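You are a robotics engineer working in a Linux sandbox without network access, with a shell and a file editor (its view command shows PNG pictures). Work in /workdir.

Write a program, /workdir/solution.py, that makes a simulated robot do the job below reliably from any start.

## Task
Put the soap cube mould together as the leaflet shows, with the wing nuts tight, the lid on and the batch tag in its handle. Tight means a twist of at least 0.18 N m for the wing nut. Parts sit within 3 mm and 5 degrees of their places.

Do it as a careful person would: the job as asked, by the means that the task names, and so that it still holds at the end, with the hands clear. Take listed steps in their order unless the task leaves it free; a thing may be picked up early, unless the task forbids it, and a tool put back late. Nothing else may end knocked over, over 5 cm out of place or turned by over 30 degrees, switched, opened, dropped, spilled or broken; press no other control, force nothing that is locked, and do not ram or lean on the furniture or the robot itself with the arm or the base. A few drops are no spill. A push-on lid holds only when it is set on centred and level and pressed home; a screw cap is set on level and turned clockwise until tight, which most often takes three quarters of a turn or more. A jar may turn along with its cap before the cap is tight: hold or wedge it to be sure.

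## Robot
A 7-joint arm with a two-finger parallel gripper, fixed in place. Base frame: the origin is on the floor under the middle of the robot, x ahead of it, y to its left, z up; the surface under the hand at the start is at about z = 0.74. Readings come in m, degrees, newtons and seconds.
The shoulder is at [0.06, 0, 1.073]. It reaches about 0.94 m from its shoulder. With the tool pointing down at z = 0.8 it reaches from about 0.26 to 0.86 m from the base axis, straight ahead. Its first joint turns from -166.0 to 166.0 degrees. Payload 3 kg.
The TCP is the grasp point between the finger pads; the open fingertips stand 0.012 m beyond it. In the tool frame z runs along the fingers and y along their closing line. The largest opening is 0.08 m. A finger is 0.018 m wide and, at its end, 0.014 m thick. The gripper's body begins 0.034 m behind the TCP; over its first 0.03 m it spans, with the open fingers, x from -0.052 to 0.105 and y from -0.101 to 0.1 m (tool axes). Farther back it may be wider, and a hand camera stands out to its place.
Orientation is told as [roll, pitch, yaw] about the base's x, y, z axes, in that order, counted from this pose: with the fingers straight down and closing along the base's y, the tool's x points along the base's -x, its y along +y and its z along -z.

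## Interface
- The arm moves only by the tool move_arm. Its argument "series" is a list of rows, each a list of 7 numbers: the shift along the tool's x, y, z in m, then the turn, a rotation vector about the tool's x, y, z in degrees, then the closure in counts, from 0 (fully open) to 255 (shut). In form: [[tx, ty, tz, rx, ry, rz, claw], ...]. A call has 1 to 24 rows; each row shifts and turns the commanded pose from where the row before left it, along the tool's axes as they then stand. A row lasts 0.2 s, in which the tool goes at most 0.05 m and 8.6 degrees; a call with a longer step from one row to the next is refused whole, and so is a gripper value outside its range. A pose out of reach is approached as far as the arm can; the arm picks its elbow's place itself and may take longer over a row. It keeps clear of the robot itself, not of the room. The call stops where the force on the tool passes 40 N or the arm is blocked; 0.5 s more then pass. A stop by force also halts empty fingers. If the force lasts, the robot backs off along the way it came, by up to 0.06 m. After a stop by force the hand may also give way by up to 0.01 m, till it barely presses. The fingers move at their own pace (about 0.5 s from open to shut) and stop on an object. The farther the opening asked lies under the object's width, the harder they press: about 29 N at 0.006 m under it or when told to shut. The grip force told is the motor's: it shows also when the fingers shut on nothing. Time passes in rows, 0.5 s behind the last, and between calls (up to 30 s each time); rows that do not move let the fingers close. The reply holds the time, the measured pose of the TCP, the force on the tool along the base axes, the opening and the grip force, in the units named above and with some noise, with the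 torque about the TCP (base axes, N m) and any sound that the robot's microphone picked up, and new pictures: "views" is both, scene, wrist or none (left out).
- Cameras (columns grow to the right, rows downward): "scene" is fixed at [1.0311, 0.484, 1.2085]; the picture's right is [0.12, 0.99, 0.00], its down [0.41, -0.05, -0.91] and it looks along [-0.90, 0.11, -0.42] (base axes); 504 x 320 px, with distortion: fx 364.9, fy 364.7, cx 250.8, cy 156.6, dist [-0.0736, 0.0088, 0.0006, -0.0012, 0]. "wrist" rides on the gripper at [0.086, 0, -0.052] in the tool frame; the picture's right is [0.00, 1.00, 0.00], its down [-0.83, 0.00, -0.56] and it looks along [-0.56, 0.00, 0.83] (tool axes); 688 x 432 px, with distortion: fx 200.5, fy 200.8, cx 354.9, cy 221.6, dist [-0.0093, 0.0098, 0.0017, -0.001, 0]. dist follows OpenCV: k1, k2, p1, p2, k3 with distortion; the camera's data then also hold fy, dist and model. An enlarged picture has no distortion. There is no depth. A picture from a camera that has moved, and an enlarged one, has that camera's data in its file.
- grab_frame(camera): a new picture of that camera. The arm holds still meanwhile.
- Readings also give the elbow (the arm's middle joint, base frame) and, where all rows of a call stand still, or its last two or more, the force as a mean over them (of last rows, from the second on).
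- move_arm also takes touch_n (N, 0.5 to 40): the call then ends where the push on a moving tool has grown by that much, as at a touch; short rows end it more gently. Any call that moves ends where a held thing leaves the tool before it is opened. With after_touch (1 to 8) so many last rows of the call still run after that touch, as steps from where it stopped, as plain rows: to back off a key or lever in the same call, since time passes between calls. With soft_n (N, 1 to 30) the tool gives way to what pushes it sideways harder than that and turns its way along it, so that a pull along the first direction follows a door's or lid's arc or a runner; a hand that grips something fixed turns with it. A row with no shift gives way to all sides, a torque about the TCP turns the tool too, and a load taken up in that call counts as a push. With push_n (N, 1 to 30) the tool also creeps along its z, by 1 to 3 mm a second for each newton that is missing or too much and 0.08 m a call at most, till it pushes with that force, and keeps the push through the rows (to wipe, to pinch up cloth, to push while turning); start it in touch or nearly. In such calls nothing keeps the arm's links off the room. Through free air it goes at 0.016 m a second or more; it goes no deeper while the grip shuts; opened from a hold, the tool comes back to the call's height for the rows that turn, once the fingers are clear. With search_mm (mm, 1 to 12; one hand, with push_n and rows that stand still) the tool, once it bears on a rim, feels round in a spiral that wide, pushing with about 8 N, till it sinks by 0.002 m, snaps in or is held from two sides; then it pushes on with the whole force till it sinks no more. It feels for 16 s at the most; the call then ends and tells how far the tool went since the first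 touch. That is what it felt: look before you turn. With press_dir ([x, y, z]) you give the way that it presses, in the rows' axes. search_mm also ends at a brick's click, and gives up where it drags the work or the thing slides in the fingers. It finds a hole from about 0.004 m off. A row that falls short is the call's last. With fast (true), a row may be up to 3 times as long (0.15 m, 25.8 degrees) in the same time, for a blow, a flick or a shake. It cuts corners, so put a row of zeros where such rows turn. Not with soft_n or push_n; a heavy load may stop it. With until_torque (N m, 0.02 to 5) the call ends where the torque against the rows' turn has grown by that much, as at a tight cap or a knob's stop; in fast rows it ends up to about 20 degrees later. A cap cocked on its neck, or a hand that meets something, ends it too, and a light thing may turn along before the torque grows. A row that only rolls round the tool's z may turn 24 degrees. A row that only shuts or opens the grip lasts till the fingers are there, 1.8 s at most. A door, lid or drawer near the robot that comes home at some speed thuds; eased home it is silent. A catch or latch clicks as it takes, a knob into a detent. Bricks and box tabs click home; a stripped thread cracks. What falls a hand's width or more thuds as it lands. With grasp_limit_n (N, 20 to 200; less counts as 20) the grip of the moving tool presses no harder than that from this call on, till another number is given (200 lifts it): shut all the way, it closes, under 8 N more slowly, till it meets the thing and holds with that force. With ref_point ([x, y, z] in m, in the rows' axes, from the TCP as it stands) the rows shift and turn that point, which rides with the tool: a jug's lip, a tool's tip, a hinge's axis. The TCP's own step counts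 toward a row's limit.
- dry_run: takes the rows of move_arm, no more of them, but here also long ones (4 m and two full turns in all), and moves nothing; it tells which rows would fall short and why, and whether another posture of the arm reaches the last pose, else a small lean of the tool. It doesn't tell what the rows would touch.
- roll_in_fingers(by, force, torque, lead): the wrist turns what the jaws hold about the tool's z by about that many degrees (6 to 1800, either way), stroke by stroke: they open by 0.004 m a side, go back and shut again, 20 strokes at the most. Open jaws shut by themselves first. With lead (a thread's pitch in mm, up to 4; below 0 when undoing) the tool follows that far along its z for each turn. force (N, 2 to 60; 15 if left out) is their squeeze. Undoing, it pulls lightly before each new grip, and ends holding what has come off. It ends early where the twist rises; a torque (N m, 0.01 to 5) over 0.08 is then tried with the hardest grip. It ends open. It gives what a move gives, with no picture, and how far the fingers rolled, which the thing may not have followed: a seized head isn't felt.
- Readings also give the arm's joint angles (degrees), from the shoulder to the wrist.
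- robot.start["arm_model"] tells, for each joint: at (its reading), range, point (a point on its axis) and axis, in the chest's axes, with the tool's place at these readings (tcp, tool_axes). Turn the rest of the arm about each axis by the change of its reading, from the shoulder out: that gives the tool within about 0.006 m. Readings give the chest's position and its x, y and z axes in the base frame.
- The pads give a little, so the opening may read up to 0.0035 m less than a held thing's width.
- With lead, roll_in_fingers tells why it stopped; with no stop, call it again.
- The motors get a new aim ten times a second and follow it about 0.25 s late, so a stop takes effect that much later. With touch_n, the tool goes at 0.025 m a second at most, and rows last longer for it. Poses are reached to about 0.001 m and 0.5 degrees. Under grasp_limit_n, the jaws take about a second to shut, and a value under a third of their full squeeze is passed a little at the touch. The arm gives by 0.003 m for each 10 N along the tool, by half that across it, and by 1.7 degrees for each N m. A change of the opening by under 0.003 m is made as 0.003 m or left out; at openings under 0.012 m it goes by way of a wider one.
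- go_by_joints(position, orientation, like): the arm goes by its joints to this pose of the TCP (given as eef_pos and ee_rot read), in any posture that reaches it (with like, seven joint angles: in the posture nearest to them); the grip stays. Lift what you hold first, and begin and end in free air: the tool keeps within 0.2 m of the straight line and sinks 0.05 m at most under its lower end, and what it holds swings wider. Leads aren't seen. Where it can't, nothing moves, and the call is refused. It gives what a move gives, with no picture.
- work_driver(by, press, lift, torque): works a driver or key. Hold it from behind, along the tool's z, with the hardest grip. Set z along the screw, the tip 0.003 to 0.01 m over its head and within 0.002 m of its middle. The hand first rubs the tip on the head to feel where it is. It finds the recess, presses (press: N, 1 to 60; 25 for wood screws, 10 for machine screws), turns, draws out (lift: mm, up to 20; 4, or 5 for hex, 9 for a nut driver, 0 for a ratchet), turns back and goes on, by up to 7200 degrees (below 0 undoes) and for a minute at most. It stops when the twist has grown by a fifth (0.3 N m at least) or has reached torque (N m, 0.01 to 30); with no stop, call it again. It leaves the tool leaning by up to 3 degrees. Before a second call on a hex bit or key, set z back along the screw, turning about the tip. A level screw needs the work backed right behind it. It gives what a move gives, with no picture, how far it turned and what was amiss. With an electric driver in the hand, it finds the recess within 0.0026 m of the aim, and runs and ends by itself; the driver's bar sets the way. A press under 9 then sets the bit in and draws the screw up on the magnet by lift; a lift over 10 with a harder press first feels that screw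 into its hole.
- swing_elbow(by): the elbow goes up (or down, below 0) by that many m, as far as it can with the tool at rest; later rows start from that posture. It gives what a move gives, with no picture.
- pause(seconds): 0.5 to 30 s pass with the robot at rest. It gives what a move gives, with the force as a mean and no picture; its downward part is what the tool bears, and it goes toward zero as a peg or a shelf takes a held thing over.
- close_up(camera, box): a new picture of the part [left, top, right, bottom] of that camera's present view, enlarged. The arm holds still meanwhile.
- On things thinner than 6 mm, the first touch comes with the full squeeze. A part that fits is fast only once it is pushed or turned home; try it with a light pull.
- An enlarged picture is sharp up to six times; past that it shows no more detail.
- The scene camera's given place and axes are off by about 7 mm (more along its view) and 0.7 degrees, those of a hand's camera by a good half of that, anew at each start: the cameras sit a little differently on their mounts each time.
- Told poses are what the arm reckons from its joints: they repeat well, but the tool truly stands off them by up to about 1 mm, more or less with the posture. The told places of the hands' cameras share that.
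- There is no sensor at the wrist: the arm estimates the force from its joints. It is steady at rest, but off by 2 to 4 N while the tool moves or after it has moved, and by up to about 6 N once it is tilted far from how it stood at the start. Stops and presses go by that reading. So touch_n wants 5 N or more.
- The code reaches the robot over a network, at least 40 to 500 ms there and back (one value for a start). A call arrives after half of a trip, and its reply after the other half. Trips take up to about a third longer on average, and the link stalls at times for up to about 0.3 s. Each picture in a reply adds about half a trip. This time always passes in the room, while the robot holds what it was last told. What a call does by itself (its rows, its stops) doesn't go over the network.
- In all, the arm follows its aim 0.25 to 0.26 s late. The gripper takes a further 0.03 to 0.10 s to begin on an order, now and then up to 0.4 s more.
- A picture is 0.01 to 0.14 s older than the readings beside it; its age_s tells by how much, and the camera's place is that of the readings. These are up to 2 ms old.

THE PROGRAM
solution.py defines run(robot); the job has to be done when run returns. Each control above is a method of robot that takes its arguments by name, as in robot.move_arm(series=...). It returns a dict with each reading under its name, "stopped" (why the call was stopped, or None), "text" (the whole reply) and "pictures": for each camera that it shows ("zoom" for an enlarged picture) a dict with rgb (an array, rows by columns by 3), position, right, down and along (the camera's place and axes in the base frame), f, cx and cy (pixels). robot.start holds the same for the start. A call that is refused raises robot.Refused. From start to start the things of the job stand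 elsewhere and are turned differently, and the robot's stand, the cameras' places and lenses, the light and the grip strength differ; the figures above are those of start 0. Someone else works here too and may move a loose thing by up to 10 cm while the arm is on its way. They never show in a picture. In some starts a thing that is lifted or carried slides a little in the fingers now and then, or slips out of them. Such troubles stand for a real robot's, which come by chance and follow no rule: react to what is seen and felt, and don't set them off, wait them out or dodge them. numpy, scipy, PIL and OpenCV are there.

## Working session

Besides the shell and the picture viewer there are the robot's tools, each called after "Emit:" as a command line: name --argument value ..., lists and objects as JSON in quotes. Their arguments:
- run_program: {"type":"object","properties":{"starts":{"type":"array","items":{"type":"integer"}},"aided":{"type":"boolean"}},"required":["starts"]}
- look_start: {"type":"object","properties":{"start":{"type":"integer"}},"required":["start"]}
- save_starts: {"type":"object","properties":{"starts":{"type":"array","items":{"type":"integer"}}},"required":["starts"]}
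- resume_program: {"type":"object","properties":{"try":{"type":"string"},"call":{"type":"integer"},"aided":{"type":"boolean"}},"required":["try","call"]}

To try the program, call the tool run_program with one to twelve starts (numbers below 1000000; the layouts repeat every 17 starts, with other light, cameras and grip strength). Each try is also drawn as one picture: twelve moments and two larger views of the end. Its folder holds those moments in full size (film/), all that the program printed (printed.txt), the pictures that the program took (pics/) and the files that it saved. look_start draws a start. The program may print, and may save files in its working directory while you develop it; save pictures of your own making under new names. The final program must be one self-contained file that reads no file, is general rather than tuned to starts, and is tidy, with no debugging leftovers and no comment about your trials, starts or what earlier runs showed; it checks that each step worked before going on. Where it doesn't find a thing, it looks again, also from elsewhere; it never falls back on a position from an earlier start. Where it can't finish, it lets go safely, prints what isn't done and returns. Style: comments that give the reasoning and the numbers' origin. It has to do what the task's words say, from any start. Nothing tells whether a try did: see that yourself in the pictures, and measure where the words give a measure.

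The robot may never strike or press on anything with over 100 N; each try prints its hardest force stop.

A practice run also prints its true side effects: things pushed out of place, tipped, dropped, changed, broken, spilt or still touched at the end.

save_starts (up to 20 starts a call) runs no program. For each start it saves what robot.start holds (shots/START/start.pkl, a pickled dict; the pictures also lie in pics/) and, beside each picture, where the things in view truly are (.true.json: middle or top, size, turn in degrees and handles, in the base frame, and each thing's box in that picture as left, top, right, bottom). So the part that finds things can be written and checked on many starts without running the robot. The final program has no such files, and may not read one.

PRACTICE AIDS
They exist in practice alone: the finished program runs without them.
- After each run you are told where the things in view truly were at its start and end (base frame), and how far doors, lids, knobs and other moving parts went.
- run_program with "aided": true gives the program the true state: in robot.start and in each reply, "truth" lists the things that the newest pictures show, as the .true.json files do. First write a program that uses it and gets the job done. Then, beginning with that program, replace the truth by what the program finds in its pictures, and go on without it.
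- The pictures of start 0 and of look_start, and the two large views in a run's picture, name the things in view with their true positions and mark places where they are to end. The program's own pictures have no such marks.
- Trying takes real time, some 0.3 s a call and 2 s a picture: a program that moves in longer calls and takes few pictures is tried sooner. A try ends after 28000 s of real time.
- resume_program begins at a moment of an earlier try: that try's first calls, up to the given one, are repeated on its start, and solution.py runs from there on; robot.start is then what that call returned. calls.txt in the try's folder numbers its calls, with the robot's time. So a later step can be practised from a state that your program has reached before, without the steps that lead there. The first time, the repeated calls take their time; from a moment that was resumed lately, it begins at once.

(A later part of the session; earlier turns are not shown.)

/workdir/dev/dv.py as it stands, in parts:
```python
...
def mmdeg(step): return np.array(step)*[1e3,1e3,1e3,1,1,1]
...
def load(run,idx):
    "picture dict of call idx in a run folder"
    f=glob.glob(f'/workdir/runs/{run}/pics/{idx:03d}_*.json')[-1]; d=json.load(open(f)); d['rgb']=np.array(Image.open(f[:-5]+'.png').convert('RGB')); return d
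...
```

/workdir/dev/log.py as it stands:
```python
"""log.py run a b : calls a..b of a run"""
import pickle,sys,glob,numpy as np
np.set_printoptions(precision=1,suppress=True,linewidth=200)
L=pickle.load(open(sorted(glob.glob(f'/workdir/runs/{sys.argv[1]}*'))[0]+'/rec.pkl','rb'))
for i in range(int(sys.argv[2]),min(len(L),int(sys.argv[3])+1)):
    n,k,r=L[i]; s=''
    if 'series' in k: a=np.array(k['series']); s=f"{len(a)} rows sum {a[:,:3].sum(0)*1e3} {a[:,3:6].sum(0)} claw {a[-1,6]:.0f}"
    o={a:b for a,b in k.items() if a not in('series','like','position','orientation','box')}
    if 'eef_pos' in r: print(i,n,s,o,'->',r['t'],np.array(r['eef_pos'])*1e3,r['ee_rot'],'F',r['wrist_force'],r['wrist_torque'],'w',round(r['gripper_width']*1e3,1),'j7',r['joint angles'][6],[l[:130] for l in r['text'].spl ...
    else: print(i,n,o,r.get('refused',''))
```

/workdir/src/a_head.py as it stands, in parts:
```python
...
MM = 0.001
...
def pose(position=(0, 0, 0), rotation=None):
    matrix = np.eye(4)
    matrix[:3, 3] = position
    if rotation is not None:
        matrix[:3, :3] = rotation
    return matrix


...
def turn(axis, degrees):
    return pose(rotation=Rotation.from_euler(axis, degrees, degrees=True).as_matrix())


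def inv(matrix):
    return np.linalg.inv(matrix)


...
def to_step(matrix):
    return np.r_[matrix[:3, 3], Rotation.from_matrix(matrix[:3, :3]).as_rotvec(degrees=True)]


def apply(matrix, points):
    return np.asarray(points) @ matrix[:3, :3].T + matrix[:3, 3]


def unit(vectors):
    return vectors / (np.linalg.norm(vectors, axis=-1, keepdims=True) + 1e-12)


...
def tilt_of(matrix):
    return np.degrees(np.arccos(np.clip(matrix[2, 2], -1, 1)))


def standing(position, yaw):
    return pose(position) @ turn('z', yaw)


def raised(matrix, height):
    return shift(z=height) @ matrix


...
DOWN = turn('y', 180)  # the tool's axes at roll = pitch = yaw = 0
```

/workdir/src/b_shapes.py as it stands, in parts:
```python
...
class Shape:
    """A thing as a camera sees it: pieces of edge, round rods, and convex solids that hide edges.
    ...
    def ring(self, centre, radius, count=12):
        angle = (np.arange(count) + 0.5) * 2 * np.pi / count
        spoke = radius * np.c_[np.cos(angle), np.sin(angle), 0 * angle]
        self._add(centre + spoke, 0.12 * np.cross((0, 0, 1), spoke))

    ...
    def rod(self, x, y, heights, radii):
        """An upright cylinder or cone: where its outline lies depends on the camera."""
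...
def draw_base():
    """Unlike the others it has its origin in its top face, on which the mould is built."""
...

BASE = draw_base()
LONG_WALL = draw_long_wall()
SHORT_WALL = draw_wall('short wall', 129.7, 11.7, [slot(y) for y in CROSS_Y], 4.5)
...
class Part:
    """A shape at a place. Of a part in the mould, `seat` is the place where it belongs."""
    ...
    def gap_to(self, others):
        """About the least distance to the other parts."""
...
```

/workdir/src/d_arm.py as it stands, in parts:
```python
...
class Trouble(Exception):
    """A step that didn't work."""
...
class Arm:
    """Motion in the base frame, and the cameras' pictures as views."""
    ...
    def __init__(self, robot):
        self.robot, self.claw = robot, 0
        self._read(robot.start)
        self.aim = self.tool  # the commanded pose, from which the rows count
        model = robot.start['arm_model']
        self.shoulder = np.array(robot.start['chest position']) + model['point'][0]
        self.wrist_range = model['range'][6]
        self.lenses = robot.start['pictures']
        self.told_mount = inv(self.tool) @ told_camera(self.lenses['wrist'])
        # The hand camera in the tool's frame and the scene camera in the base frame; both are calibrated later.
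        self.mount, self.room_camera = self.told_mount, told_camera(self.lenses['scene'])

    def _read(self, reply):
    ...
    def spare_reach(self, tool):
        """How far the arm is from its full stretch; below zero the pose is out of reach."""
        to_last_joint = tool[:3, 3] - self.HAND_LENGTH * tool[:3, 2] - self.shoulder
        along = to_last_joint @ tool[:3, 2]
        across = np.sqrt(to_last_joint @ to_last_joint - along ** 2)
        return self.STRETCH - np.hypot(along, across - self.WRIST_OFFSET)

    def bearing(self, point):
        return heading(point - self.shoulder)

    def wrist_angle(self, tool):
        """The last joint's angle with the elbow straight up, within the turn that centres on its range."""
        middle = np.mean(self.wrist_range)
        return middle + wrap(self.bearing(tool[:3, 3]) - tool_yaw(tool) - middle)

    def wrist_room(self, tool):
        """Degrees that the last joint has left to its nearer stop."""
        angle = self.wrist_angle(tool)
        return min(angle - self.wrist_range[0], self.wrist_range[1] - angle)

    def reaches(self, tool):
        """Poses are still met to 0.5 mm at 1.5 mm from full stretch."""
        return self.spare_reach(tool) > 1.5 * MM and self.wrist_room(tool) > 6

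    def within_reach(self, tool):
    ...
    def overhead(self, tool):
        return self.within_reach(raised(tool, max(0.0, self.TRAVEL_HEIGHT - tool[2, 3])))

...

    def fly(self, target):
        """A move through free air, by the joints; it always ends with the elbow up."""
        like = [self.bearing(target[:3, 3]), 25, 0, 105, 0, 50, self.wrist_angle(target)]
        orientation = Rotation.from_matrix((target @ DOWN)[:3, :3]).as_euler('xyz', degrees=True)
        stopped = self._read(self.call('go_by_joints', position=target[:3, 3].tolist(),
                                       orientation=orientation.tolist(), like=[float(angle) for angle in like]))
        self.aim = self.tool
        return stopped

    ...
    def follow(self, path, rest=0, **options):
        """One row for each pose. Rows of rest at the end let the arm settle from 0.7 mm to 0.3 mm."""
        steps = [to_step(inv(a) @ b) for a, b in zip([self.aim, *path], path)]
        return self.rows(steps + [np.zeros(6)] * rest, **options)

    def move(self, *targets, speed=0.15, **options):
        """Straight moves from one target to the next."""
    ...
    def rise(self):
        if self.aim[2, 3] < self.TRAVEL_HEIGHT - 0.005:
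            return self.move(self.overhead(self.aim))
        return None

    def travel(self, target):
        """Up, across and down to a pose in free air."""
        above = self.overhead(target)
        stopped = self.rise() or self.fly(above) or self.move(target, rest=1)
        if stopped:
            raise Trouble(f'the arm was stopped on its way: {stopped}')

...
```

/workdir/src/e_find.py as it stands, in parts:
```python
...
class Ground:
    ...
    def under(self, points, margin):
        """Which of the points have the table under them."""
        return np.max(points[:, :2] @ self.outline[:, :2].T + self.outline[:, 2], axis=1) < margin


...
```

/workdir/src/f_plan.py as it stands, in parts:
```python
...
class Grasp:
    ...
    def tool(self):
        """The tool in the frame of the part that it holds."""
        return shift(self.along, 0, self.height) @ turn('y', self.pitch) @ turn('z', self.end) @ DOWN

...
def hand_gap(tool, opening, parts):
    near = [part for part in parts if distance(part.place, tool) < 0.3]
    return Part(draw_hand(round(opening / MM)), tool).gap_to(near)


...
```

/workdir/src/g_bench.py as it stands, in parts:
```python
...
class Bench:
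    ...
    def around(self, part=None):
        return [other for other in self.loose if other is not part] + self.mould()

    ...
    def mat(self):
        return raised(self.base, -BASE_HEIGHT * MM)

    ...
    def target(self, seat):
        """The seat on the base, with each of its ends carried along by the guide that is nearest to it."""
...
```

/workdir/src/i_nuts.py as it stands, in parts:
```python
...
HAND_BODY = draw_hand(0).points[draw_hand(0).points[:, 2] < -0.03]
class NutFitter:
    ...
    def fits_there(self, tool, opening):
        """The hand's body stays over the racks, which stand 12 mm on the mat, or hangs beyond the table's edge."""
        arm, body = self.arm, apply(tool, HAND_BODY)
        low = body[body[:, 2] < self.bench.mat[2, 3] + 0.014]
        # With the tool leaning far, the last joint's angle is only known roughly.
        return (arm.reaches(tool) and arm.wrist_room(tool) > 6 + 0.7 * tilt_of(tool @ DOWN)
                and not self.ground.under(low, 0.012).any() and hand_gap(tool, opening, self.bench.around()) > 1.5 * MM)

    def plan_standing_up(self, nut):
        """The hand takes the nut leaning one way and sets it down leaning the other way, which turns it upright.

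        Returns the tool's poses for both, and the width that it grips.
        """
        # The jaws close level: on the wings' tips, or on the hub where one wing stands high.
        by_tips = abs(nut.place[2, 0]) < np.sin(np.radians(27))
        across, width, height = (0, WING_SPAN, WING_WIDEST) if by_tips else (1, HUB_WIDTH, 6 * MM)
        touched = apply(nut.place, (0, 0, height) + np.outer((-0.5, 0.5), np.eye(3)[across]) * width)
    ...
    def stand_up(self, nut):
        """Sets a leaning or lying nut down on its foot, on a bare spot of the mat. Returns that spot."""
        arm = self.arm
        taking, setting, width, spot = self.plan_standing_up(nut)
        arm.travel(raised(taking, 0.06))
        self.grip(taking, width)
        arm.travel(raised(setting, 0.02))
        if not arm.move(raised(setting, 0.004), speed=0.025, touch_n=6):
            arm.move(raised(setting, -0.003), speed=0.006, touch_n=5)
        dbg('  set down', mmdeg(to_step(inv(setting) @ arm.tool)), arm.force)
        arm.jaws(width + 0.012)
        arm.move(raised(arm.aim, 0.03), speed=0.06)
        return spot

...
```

Emit:
run_program --starts '[3,14,0]'

```text
start 3: the program ran to its end; ended at 216 s after 101 calls; force stops 0; side effects: none; picture: runs/020_start3/film.png
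truly, at the start (base frame, m): cube mould base middle [0.116, 0.678, 0.793], turned -1.0 degrees; long mould wall middle [-0.166, 0.579, 0.774], turned -1.0 degrees; short mould wall middle [0.469, 0.605, 0.774], turned -91.0 degrees; long divider middle [0.413, 0.752, 0.771], turned -1.0 degrees; clamp bar middle [0.113, 0.543, 0.762], turned 89.0 degrees; long mould wall middle [-0.21, 0.469, 0.774], turned 171.0 degrees; short mould wall middle [0.515, 0.604, 0.774], turned 89.0 degrees; long divider middle [0.412, 0.71, 0.771], turned -1.0 degrees; clamp bar middle [0.112, 0.481, 0.762], turned 89.0 degrees; short divider middle [0.299, 0.609, 0.771], turned 89.0 degrees; short divider middle [0.34, 0.608, 0.771], turned 89.0 degrees; short divider middle [0.381, 0.607, 0.771], turned 89.0 degrees; short divider middle [0.422, 0.606, 0.771], turned 89.0 degrees; mould lid middle [-0.188, 0.718, 0.767], turned -179.0 degrees; batch tag middle [0.482, 0.49, 0.774], turned -1.0 degrees; wing nut middle [0.247, 0.5, 0.758], turned 89.0 degrees
truly, at the end (base frame, m): cube mould base middle [0.116, 0.678, 0.793], turned -1.0 degrees; long mould wall middle [-0.166, 0.579, 0.774], turned -1.0 degrees; short mould wall middle [0.469, 0.605, 0.774], turned -91.0 degrees; long divider middle [0.413, 0.752, 0.771], turned -1.0 degrees; clamp bar middle [0.113, 0.543, 0.762], turned 89.0 degrees; long mould wall middle [-0.21, 0.469, 0.774], turned 171.0 degrees; short mould wall middle [0.515, 0.604, 0.774], turned 89.0 degrees; long divider middle [0.412, 0.71, 0.771], turned -1.0 degrees; clamp bar middle [0.112, 0.481, 0.762], turned 89.0 degrees; short divider middle [0.299, 0.609, 0.771], turned 89.0 degrees; short divider middle [0.34, 0.608, 0.771], turned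 89.0 degrees; short divider middle [0.381, 0.607, 0.771], turned 89.0 degrees; short divider middle [0.422, 0.606, 0.771], turned 89.0 degrees; mould lid middle [-0.188, 0.718, 0.767], turned -179.0 degrees; batch tag middle [0.482, 0.49, 0.774], turned -1.0 degrees; wing nut middle [0.247, 0.5, 0.758], turned 89.0 degrees
[3|0] base [ 60.  699.9 769. ] 177.6 [121.01 680.36 760.71] 178.68 0.93
[24|12]   mount [ 4.56 -0.8  -8.36 -0.14  0.07 -0.09] base [115.53 678.06 768.96] tilt 0.09 rms 0.48 2.09
[25|14] room camera [-5.42  8.31 12.84  0.32  0.54  0.1 ] 0.85 [181.84 181.65 171.2 ]
[40|32] survey 5 views, missing 0
[65|56]   nut [240.95 431.23 753.18] tilt 122.84 xtilt -0.4 yaw 1.84 low 741.36 0.75
[65|56]   stand up tips tilt 122.84 pitch 45 40 end 180 swing 90 [283.31 480.4  748.96]
[68|56]    stopped: a row fell short [-2.3 -2.5  1.4] [ 0.22 -0.13 -0.1 ] 80.1
[68|56] TROUBLE the arm was stopped on its way: a row fell short
[77|80]   nut [494.78 427.65 748.19] tilt 94.41 xtilt 17.84 yaw -12.23 low 739.97 0.83
[77|80]   stand up tips tilt 94.41 pitch 30 40 end 180 swing 135 [347.3  479.02 748.96]
[84|80]    stopped: stopped in row 5: the force on the tool changed by as much as was aske [-2.  -1.4  2.4] [ 0.22 -0.27 -0.16] 42.0
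[84|80]   at nut [-1.42  0.95 -2.49 -0.21  0.2   0.15] [-2.  -1.4  2.4]
[86|80]   lifted 30.8 [-1.3 -0.8 -1.1]
[91|80]    stopped: stopped in row 6: the force on the tool changed by as much as was aske [-1.  -1.2 -0.2] [ 0.15 -0.2   0.11] 14.8
[91|80]   set down [ 0.63  1.55  1.21 -0.02  0.3  -0.1 ] [-1.  -1.2 -0.2]
[101|104]   nut [342.19 475.5  749.69] tilt 0.56 xtilt -0.5 yaw 6.97 low 749.61 0.81
real s 287 cpu 78

start 14: the program ran to its end; ended at 168 s after 83 calls; force stops 0; side effects: none; picture: runs/020_start14/film.png
truly, at the start (base frame, m): cube mould base middle [0.165, 0.72, 0.793], turned 0.0 degrees; long mould wall middle [-0.115, 0.615, 0.774], turned 0.0 degrees; short mould wall middle [0.52, 0.655, 0.774], turned -90.0 degrees; long divider middle [0.46, 0.8, 0.771], turned 0.0 degrees; clamp bar middle [0.165, 0.585, 0.762], turned 90.0 degrees; long mould wall middle [-0.115, 0.56, 0.774], turned 180.0 degrees; short mould wall middle [0.565, 0.655, 0.774], turned 90.0 degrees; long divider middle [0.46, 0.758, 0.771], turned 0.0 degrees; clamp bar middle [0.165, 0.523, 0.762], turned 90.0 degrees; short divider middle [0.35, 0.655, 0.771], turned 90.0 degrees; short divider middle [0.391, 0.655, 0.771], turned 90.0 degrees; short divider middle [0.432, 0.655, 0.771], turned 90.0 degrees; short divider middle [0.473, 0.655, 0.771], turned 90.0 degrees; mould lid middle [-0.19, 0.776, 0.767], turned 131.0 degrees; batch tag middle [0.535, 0.54, 0.774], turned 0.0 degrees; wing nut middle [0.3, 0.545, 0.758], turned 90.0 degrees
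truly, at the end (base frame, m): cube mould base middle [0.165, 0.72, 0.793], turned 0.0 degrees; long mould wall middle [-0.115, 0.615, 0.774], turned 0.0 degrees; short mould wall middle [0.52, 0.655, 0.774], turned -90.0 degrees; long divider middle [0.46, 0.8, 0.771], turned 0.0 degrees; clamp bar middle [0.165, 0.585, 0.762], turned 90.0 degrees; long mould wall middle [-0.115, 0.56, 0.774], turned 180.0 degrees; short mould wall middle [0.565, 0.655, 0.774], turned 90.0 degrees; long divider middle [0.46, 0.758, 0.771], turned 0.0 degrees; clamp bar middle [0.165, 0.523, 0.762], turned 90.0 degrees; short divider middle [0.35, 0.655, 0.771], turned 90.0 degrees; short divider middle [0.391, 0.655, 0.771], turned 90.0 degrees; short divider middle [0.432, 0.655, 0.771], turned 90.0 degrees; short divider middle [0.473, 0.655, 0.771], turned 90.0 degrees; mould lid middle [-0.19, 0.776, 0.767], turned 131.0 degrees; batch tag middle [0.535, 0.54, 0.774], turned 0.0 degrees; wing nut middle [0.3, 0.545, 0.758], turned 90.0 degrees
[3|0] base [148.1 711.9 769. ] 0.0 [167.94 724.91 773.9 ] -0.04 0.94
[21|12]   mount [ 2.12 -6.92  3.36 -0.12 -0.06 -0.02] base [165.37 719.86 768.92] tilt 0.04 rms 0.43 1.73
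[22|14] room camera [-16.66  -6.71  -1.87   0.03   0.1    0.43] 0.89 [162.85 156.35 150.92]
[37|32] survey 5 views, missing 0
[61|56]   nut [319.12 484.29 745.68] tilt 35.7 xtilt 35.66 yaw 91.17 low 740.89 0.85
[61|56]   stand up hub tilt 35.68 pitch 0 15 end 180 swing 90 [401.26 525.74 748.92]
[67|56]   at nut [ 0.11  0.29 -0.27 -0.   -0.2  -0.12] [-0.2 -0.1 -0.9]
[69|56]   lifted 15.5 [-0.2  0.8 -1.3]
[74|56]    stopped: stopped in row 6: the force on the tool changed by as much as was aske [-0.5 -0.4 -0.4] [ 0.1   0.25 -0.09] 15.5
[74|56]   set down [ 0.49  0.04 -0.3   0.08  0.1  -0.31] [-0.5 -0.4 -0.4]
[83|80]   nut [398.97 525.68 749.63] tilt 0.57 xtilt 0.52 yaw -178.36 low 749.54 0.81
real s 236 cpu 63

start 0: the program ran to its end; ended at 158 s after 87 calls; force stops 0; side effects: none; picture: runs/020_start0/film.png
truly, at the start (base frame, m): cube mould base middle [0.165, 0.67, 0.793], turned 0.0 degrees; long mould wall middle [-0.115, 0.565, 0.774], turned 0.0 degrees; short mould wall middle [0.52, 0.605, 0.774], turned -90.0 degrees; long divider middle [0.46, 0.75, 0.771], turned 0.0 degrees; clamp bar middle [0.165, 0.535, 0.762], turned 90.0 degrees; long mould wall middle [-0.115, 0.51, 0.774], turned 180.0 degrees; short mould wall middle [0.565, 0.605, 0.774], turned 90.0 degrees; long divider middle [0.46, 0.708, 0.771], turned 0.0 degrees; clamp bar middle [0.165, 0.473, 0.762], turned 90.0 degrees; short divider middle [0.35, 0.605, 0.771], turned 90.0 degrees; short divider middle [0.391, 0.605, 0.771], turned 90.0 degrees; short divider middle [0.432, 0.605, 0.771], turned 90.0 degrees; short divider middle [0.473, 0.605, 0.771], turned 90.0 degrees; mould lid middle [-0.167, 0.719, 0.767], turned 18.0 degrees; batch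 tag middle [0.535, 0.49, 0.774], turned 0.0 degrees; wing nut middle [0.452, 0.469, 0.758], turned 166.0 degrees
truly, at the end (base frame, m): cube mould base middle [0.165, 0.67, 0.793], turned 0.0 degrees; long mould wall middle [-0.115, 0.565, 0.774], turned 0.0 degrees; short mould wall middle [0.52, 0.605, 0.774], turned -90.0 degrees; long divider middle [0.46, 0.75, 0.771], turned 0.0 degrees; clamp bar middle [0.165, 0.535, 0.762], turned 90.0 degrees; long mould wall middle [-0.115, 0.51, 0.774], turned 180.0 degrees; short mould wall middle [0.565, 0.605, 0.774], turned 90.0 degrees; long divider middle [0.46, 0.708, 0.771], turned 0.0 degrees; clamp bar middle [0.165, 0.473, 0.762], turned 90.0 degrees; short divider middle [0.35, 0.605, 0.771], turned 90.0 degrees; short divider middle [0.391, 0.605, 0.771], turned 90.0 degrees; short divider middle [0.432, 0.605, 0.771], turned 90.0 degrees; short divider middle [0.473, 0.605, 0.771], turned 90.0 degrees; mould lid middle [-0.167, 0.719, 0.767], turned 18.0 degrees; batch tag middle [0.535, 0.49, 0.774], turned 0.0 degrees; wing nut middle [0.452, 0.469, 0.758], turned 166.0 degrees
[3|0] base [151.9 652.  769. ] 0.0 [164.64 666.22 764.73] 0.04 0.92
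[22|12]   mount [ 0.12  2.25 -3.99 -0.29 -0.13 -0.05] base [165.56 669.34 769.3 ] tilt 0.09 rms 0.41 1.0
[23|14] room camera [  1.2  -19.64   6.9   -0.14   0.37   0.76] 0.87 [158.32 173.72 174.63]
[38|32] survey 5 views, missing 0
[63|56]   nut [295.55 425.34 748.26] tilt 93.68 xtilt 17.29 yaw 6.09 low 740.02 0.76
[63|56]   stand up tips tilt 93.68 pitch 30 40 end 180 swing 90 [337.66 475.43 749.3 ]
[70|56]    stopped: stopped in row 5: the force on the tool changed by as much as was aske [ 0.6  0.  -2.7] [0.3  0.15 0.26] 42.2
[70|56]   at nut [-1.97 -0.73 -2.07 -0.   -0.3  -0.18] [ 0.6  0.  -2.7]
[72|56]   lifted 30.6 [-0.4 -1.4 -3.2]
[77|56]    stopped: stopped in row 6: the force on the tool changed by as much as was aske [ 2.8  0.8 -2.3] [ 0.1  -0.02  0.04] 14.3
[77|56]   set down [-0.51 -0.24  0.23  0.01 -0.1  -0.01] [ 2.8  0.8 -2.3]
[87|80]   nut [330.63 474.48 749.35] tilt 0.17 xtilt 0.05 yaw -150.34 low 749.33 0.73
real s 226 cpu 65
```

```bash
cd /workdir && python3 dev/log.py 020_start3 66 68 | cut -c1-420; python3 dev/log.py 020_start3 84 93 | cut -c1-260;  python3 dev/log.py 020_start0 71 77 | cut -c1-260; python3 - <<'E'
import pickle
L=pickle.load(open('/workdir/runs/020_start3/rec.pkl','rb'))
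for i in (66,67,68,79,84,88,91): print(i,L[i][2].get('joint angles'))
print(L[68][2]['text'][:700]); print(L[0][2]['arm_model']['range'])
E
```

```text
66 move_arm 1 rows sum [ -0.  -0. -12.] [-0.  0. -0.] claw 0 {} -> 140.8 [259.8 395.6 950.4] [0.0, 0.0, 112.0] F [-0.9, -0.4, -0.6] [0.2, -0.16, -0.03] w 80.1 j7 -48.2 
67 go_by_joints  {} -> 144.1 [241.  417.5 949.8] [0.2, -44.9, 91.8] F [-1.7, -1.4, 1.7] [0.01, -0.08, -0.16] w 80.1 j7 -48.4 
68 move_arm 6 rows sum [95.2 -0.5 94.7] [ 0.2 -0.1 -0. ] claw 0 {} -> 145.7 [242.7 416.4 876.1] [0.1, -45.0, 91.8] F [-2.3, -2.5, 1.4] [0.22, -0.13, -0.1] w 80.1 j7 -71.9 ['out of reach, approached as far as the arm can: row 3 (row 3: joint 1, 6 at its end (1 is at the shoulder); short by 0.007 m and 0']
84 move_arm 5 rows sum [2.5 0.  4.3] [-0. -0.  0.] claw 121 {'touch_n': 6} -> 184.9 [491.2 413.9 755.2] [0.3, -29.8, 77.6] F [-2.0, -1.4, 2.4] [0.22, -0.27, -0.16] w 42.0 j7 -80.6 ["stopped in row 5: the force on the tool changed by as much as was asked; the c
85 move_arm 1 rows sum [0. 0. 0.] [0. 0. 0.] claw 255 {} -> 186.7 [491.2 413.9 755.2] [0.3, -29.8, 77.6] F [-1.8, -1.1, 1.8] [0.2, -0.26, -0.17] w 30.8 j7 -80.6 ['mean force: [-1.78, -1.21, 1.79]']
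86 move_arm 4 rows sum [-12.4   0.1 -21.7] [-0. -0.  0.] claw 255 {} -> 188.3 [491.1 413.8 780.3] [0.3, -29.8, 77.6] F [-1.3, -0.8, -1.1] [0.39, -0.24, 0.03] w 30.8 j7 -79.0 
87 move_arm 6 rows sum [ -84.4    0.8 -147.3] [-0. -0.  0.] claw 255 {} -> 190.3 [490.9 413.2 949.9] [0.3, -29.7, 77.6] F [-1.7, -0.8, -1.1] [0.39, -0.14, -0.05] w 30.8 j7 -67.2 
88 go_by_joints  {} -> 194.5 [342.7 476.4 950.1] [-0.1, 39.9, -147.6] F [0.0, 0.5, 0.2] [-0.05, -0.08, -0.08] w 30.8 j7 -74.0 
89 move_arm 7 rows sum [-104.4    0.4  125.1] [ 0.1  0.1 -0.3] claw 255 {} -> 196.7 [344.3 475.7 786.5] [0.0, 40.3, -147.2] F [0.4, -1.8, 0.5] [0.2, 0.01, 0.33] w 30.8 j7 -14.6 
90 move_arm 4 rows sum [-10.3   0.   12.3] [-0.  0.  0.] claw 255 {'touch_n': 6} -> 198.3 [344.3 475.5 770.9] [0.0, 40.3, -147.2] F [-0.4, -0.9, 2.3] [0.03, 0.12, -0.01] w 30.8 j7 -12.5 
91 move_arm 6 rows sum [-4.5  0.   5.4] [-0. -0. -0.] claw 255 {'touch_n': 5} -> 200.5 [345.  475.7 766.6] [0.1, 40.3, -147.1] F [-1.0, -1.2, -0.2] [0.15, -0.2, 0.11] w 14.8 j7 -11.2 ["stopped in row 6: the force on the tool changed by as much as was asked; th
92 move_arm 1 rows sum [0. 0. 0.] [0. 0. 0.] claw 112 {} -> 201.7 [343.8 476.  766.6] [0.1, 40.3, -146.6] F [-1.0, -1.1, 0.6] [0.24, -0.17, 0.05] w 44.8 j7 -10.9 ['mean force: [-0.96, -1.03, 0.83]']
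93 move_arm 3 rows sum [ 19.4   0.  -22.9] [-0. -0.  0.] claw 112 {} -> 203.1 [344.  476.5 797.1] [0.1, 40.3, -146.6] F [-0.6, -1.0, 0.5] [0.14, -0.23, 0.04] w 44.8 j7 -15.7 
71 move_arm 1 rows sum [0. 0. 0.] [0. 0. 0.] claw 255 {} -> 132.6 [298.  412.1 755.4] [-0.1, -30.3, 96.3] F [0.7, -0.4, -2.6] [0.33, 0.13, 0.27] w 30.6 j7 -133.0 ['mean force: [0.61, -0.27, -2.39]']
72 move_arm 4 rows sum [-12.6  -0.  -21.6] [ 0. -0.  0.] claw 255 {} -> 133.9 [297.4 412.  780. ] [-0.1, -30.3, 96.4] F [-0.4, -1.4, -3.2] [0.47, -0.04, 0.12] w 30.6 j7 -130.8 
73 move_arm 6 rows sum [ -85.5   -0.3 -146.3] [-0. -0.  0.] claw 255 {} -> 135.7 [297.5 413.1 950.4] [0.0, -30.3, 96.1] F [-1.0, -1.8, -2.1] [0.35, -0.09, 0.08] w 30.6 j7 -81.3 
74 go_by_joints  {} -> 139.2 [333.3 475.2 950. ] [0.1, 39.9, -173.9] F [1.4, -1.9, -1.6] [0.22, -0.11, 0.24] w 30.6 j7 -66.1 
75 move_arm 7 rows sum [-104.9    0.1  124.1] [0.1 0.1 0. ] claw 255 {} -> 141.1 [332.4 475.1 787.4] [0.0, 39.9, -174.0] F [1.1, -1.7, -2.4] [0.28, -0.22, 0.21] w 30.6 j7 -39.3 
76 move_arm 4 rows sum [-10.3   0.   12.3] [ 0.  0. -0.] claw 255 {'touch_n': 6} -> 142.5 [332.5 475.  771.6] [0.0, 39.9, -173.9] F [2.4, 0.4, -1.5] [0.05, 0.01, 0.07] w 30.6 j7 -36.9 
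77 move_arm 6 rows sum [-4.5  0.   5.4] [0. 0. 0.] claw 255 {'touch_n': 5} -> 144.3 [332.3 475.1 767. ] [0.0, 39.9, -173.9] F [2.8, 0.8, -2.3] [0.1, -0.02, 0.04] w 14.3 j7 -36.2 ["stopped in row 6: the force on the tool changed by as much as was asked; the com
66 [67.4, -6.9, -4.3, 146.5, -0.8, 40.4, -48.2]
67 [142.7, -30.7, -84.2, 165.9, 5.5, -19.0, -48.4]
68 [163.7, -46.5, -105.0, 162.5, 18.9, -32.7, -71.9]
79 [11.2, 13.5, 33.4, 130.9, 36.5, 15.7, -68.9]
84 [9.1, 46.4, 36.3, 124.3, 33.5, -7.4, -80.6]
88 [111.2, 10.7, -56.8, 136.5, -83.0, 6.9, -74.0]
91 [82.7, 36.4, -23.4, 120.3, -135.8, 11.8, -11.2]
t: 145.7
eef_pos: [0.2427, 0.4164, 0.8761]
ee_rot: [0.1, -45.0, 91.8]
wrist_force: [-2.3, -2.5, 1.4]
wrist_torque: [0.22, -0.13, -0.1]
gripper_width: 0.0801
gripper_force: 0.1
joint angles: [163.7, -46.5, -105.0, 162.5, 18.9, -32.7, -71.9]
elbow: [0.316, 0.0079, 1.2749]
out of reach, approached as far as the arm can: row 3 (row 3: joint 1, 6 at its end (1 is at the shoulder); short by 0.007 m and 0.0 degrees)
joints allow a turn about the tool's z of: [190.0, -140.0]
chest position: [0.0, -0.0001, 1.0731]
chest axes: [[1.0, 0.0, 0.0], [0.0, 1.0, 0.0], [0.0, 0.0, 1.0]]
[[-164.0, 164.0], [-99.0, 99.0], [-164.0, 164.0], [6.0, 174.0], [-164.0, 164.0], [-33.0, 179.0], [-209.0, 119.0]]
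```

```bash
cd /workdir && python3 - <<'E'
p='/workdir/src/d_arm.py'; s=open(p).read()
s=s.replace("""        model = robot.start['arm_model']
        self.shoulder = np.array(robot.start['chest position']) + model['point'][0]
        self.wrist_range = model['range'][6]
""","""        self.model = {name: np.array(entry) for name, entry in robot.start['arm_model'].items()
                      if name in ('at', 'range', 'point', 'axis', 'tcp', 'tool_axes')}
        self.chest = pose(robot.start['chest position'], np.array(robot.start['chest axes']).T)
        self.shoulder = apply(self.chest, self.model['point'][0])
        self.wrist_range = self.model['range'][6]
""")
s=s.replace('''    def reaches(self, tool):
        """Poses are still met to 0.5 mm at 1.5 mm from full stretch."""
        return self.spare_reach(tool) > 1.5 * MM and self.wrist_room(tool) > 6
''','''    def tool_at(self, joints):
        model, chain = self.model, self.chest
        turns = Rotation.from_rotvec(unit(model['axis']) * (joints - model['at'])[:, None], degrees=True).as_matrix()
        for point, rotation in zip(model['point'], turns):
            chain = chain @ pose(point - rotation @ point, rotation)
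        return chain @ pose(model['tcp'], model['tool_axes'].T)

    def posture(self, tool):
        """Joint angles with the elbow up that suit a pose; None if there are none.

        A tool that leans far can need the forearm turned over, and all joints then keep 15 degrees off their stops.
        """
        usual = np.array([self.bearing(tool[:3, 3]), 25, 0, 105, 0, 50, self.wrist_angle(tool)])
        if tilt_of(tool @ DOWN) < 28:
            return usual if self.wrist_room(tool) > 6 else None
        low, high = (self.model['range'] + (15, -15)).T
        low[2], high[2] = -50, 50  # the third joint lays the elbow over

        def misfits(joints):
            return np.r_[to_step(inv(tool) @ self.tool_at(joints)) / np.repeat((MM, 0.2), 3), joints[2] / 100]

        for twist in (0, 130, -130):
            start = usual + (0, 0, 0, 0, twist, 0, -twist)
            start[6] = low[6] + (start[6] - low[6]) % 360
            result = least_squares(misfits, np.clip(start, low + 1, high - 1), bounds=(low, high), max_nfev=30)
            if np.abs(result.fun[:6]).max() < 1:
                return result.x
        return None

    def reaches(self, tool):
        """Poses are still met to 0.5 mm at 1.5 mm from full stretch."""
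        return self.spare_reach(tool) > 1.5 * MM and self.posture(tool) is not None
''')
s=s.replace('''    def fly(self, target):
        """A move through free air, by the joints; it always ends with the elbow up."""
        like = [self.bearing(target[:3, 3]), 25, 0, 105, 0, 50, self.wrist_angle(target)]
''','''    def fly(self, target, like):
        """A move through free air, by the joints."""
''')
s=s.replace('''        above = self.overhead(target)
        stopped = self.rise() or self.fly(above) or self.move(target, rest=1)
''','''        like = self.posture(target if then is None else then)
        if like is None:
            raise Trouble('the wrist has no room for a pose')
        stopped = self.rise() or self.fly(self.overhead(target), like) or self.move(target, rest=1)
''').replace('''    def travel(self, target):
        """Up, across and down to a pose in free air."""''','''    def travel(self, target, then=None):
        """Up, across and down to a pose in free air, in a posture that suits the pose that is to follow."""''')
open(p,'w').write(s)
p='/workdir/src/i_nuts.py'; s=open(p).read()
a=s.index("        arm, body = self.arm"); b=s.index("    def plan_standing_up")
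s=s[:a]+'''        body, around = apply(tool, HAND_BODY), self.bench.around()
        low = body[body[:, 2] < self.bench.mat[2, 3] + 0.014]
        return (not self.ground.under(low, 0.012).any() and hand_gap(tool, opening, around) > 1.5 * MM
                and Part(WRIST, tool).gap_to(around) > 0 and self.arm.reaches(tool))

'''+s[b:]
s=s.replace("arm.travel(raised(taking, 0.06))","arm.travel(raised(taking, 0.06), taking)").replace("arm.travel(raised(setting, 0.02))","arm.travel(raised(setting, 0.02), setting)")
open(p,'w').write(s)
p='/workdir/src/b_shapes.py'; s=open(p).read()
s=s.replace('''BASE = draw_base()
''','''def draw_wrist():
    """All the room that the wrist may take, in the tool's frame: it is 120 mm thick and stands 88 mm off to any side."""
    shape = Shape('wrist', (0, 0, 0))
    shape.rod(0, 0, (-210, -147), (160, 112))
    shape.ring((0, 0, -147), 112, 24)
    return shape


WRIST = draw_wrist()
BASE = draw_base()
''')
open(p,'w').write(s)
E
cd dev && cat > t21.py <<'E'
from dv import *
class R: pass
r=R(); r.start=pickle.load(open('/workdir/shots/3/start.pkl','rb')); arm=Arm(r)
print({k:(np.array(v).shape if not isinstance(v,str) else v) for k,v in r.start['arm_model'].items()})
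L=pickle.load(open('/workdir/runs/020_start3/rec.pkl','rb'))
for i in (0,68,84,91):
    arm._read(L[i][2]); print(mmdeg(to_step(inv(arm.tool)@arm.tool_at(arm.joints))))
for yaw in (92,60,-90):
  for p in (30,35,45,-45):
    t0=time.time(); T=standing((.241,.417,.755),yaw)@turn('y',-p)@DOWN; q=arm.posture(T); print(yaw,p,q if q is None else q.round(),round(time.time()-t0,2))
E
python3 t21.py
```

```text
{'at': (7,), 'range': (7, 2), 'point': (7, 3), 'axis': (7, 3), 'slides': (7,), 'tcp': (3,), 'tool_axes': (3, 3)}
[ 0.14  0.11 -0.67 -0.1   0.03  0.03]
   stopped: a row fell short [-2.3 -2.5  1.4] [ 0.22 -0.13 -0.1 ] 80.10000000000001
[ 0.51  0.41 -0.46 -0.08  0.1   0.08]
   stopped: stopped in row 5: the force on the tool changed by as much as was aske [-2.  -1.4  2.4] [ 0.22 -0.27 -0.16] 42.0
[ 0.43 -0.67 -0.41  0.04  0.05  0.06]
   stopped: stopped in row 6: the force on the tool changed by as much as was aske [-1.  -1.2 -0.2] [ 0.15 -0.2   0.11] 14.8
[ 0.3   0.36 -0.25 -0.07  0.01  0.05]
92 30 [  69.   27.    1.  136.  134.   15. -155.] 0.05
92 35 [  60.   27.    6.  137.  141.   20. -166.] 0.04
92 45 [  61.   26.    2.  142.  144.   34. -171.] 0.08
92 -45 [ 72.  41.  -0. 110. -15.  73. -10.] 0.04
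60 30 [ 120.   39.  -40.  136.  149.   17. -116.] 0.06
60 35 None 0.08
60 45 None 0.1
60 -45 [ 65.  42.   0. 108.   4.  75.   3.] 0.01
-90 30 [  57.   34.   13.  122.  -21.   55. -184.] 0.09
-90 35 [  59.   36.   11.  118.  -20.   62. -184.] 0.09
-90 45 [  66.   41.    6.  110.  -17.   74. -186.] 0.1
-90 -45 [ 63.  26.   1. 142. 146.  35.   9.] 0.04
```

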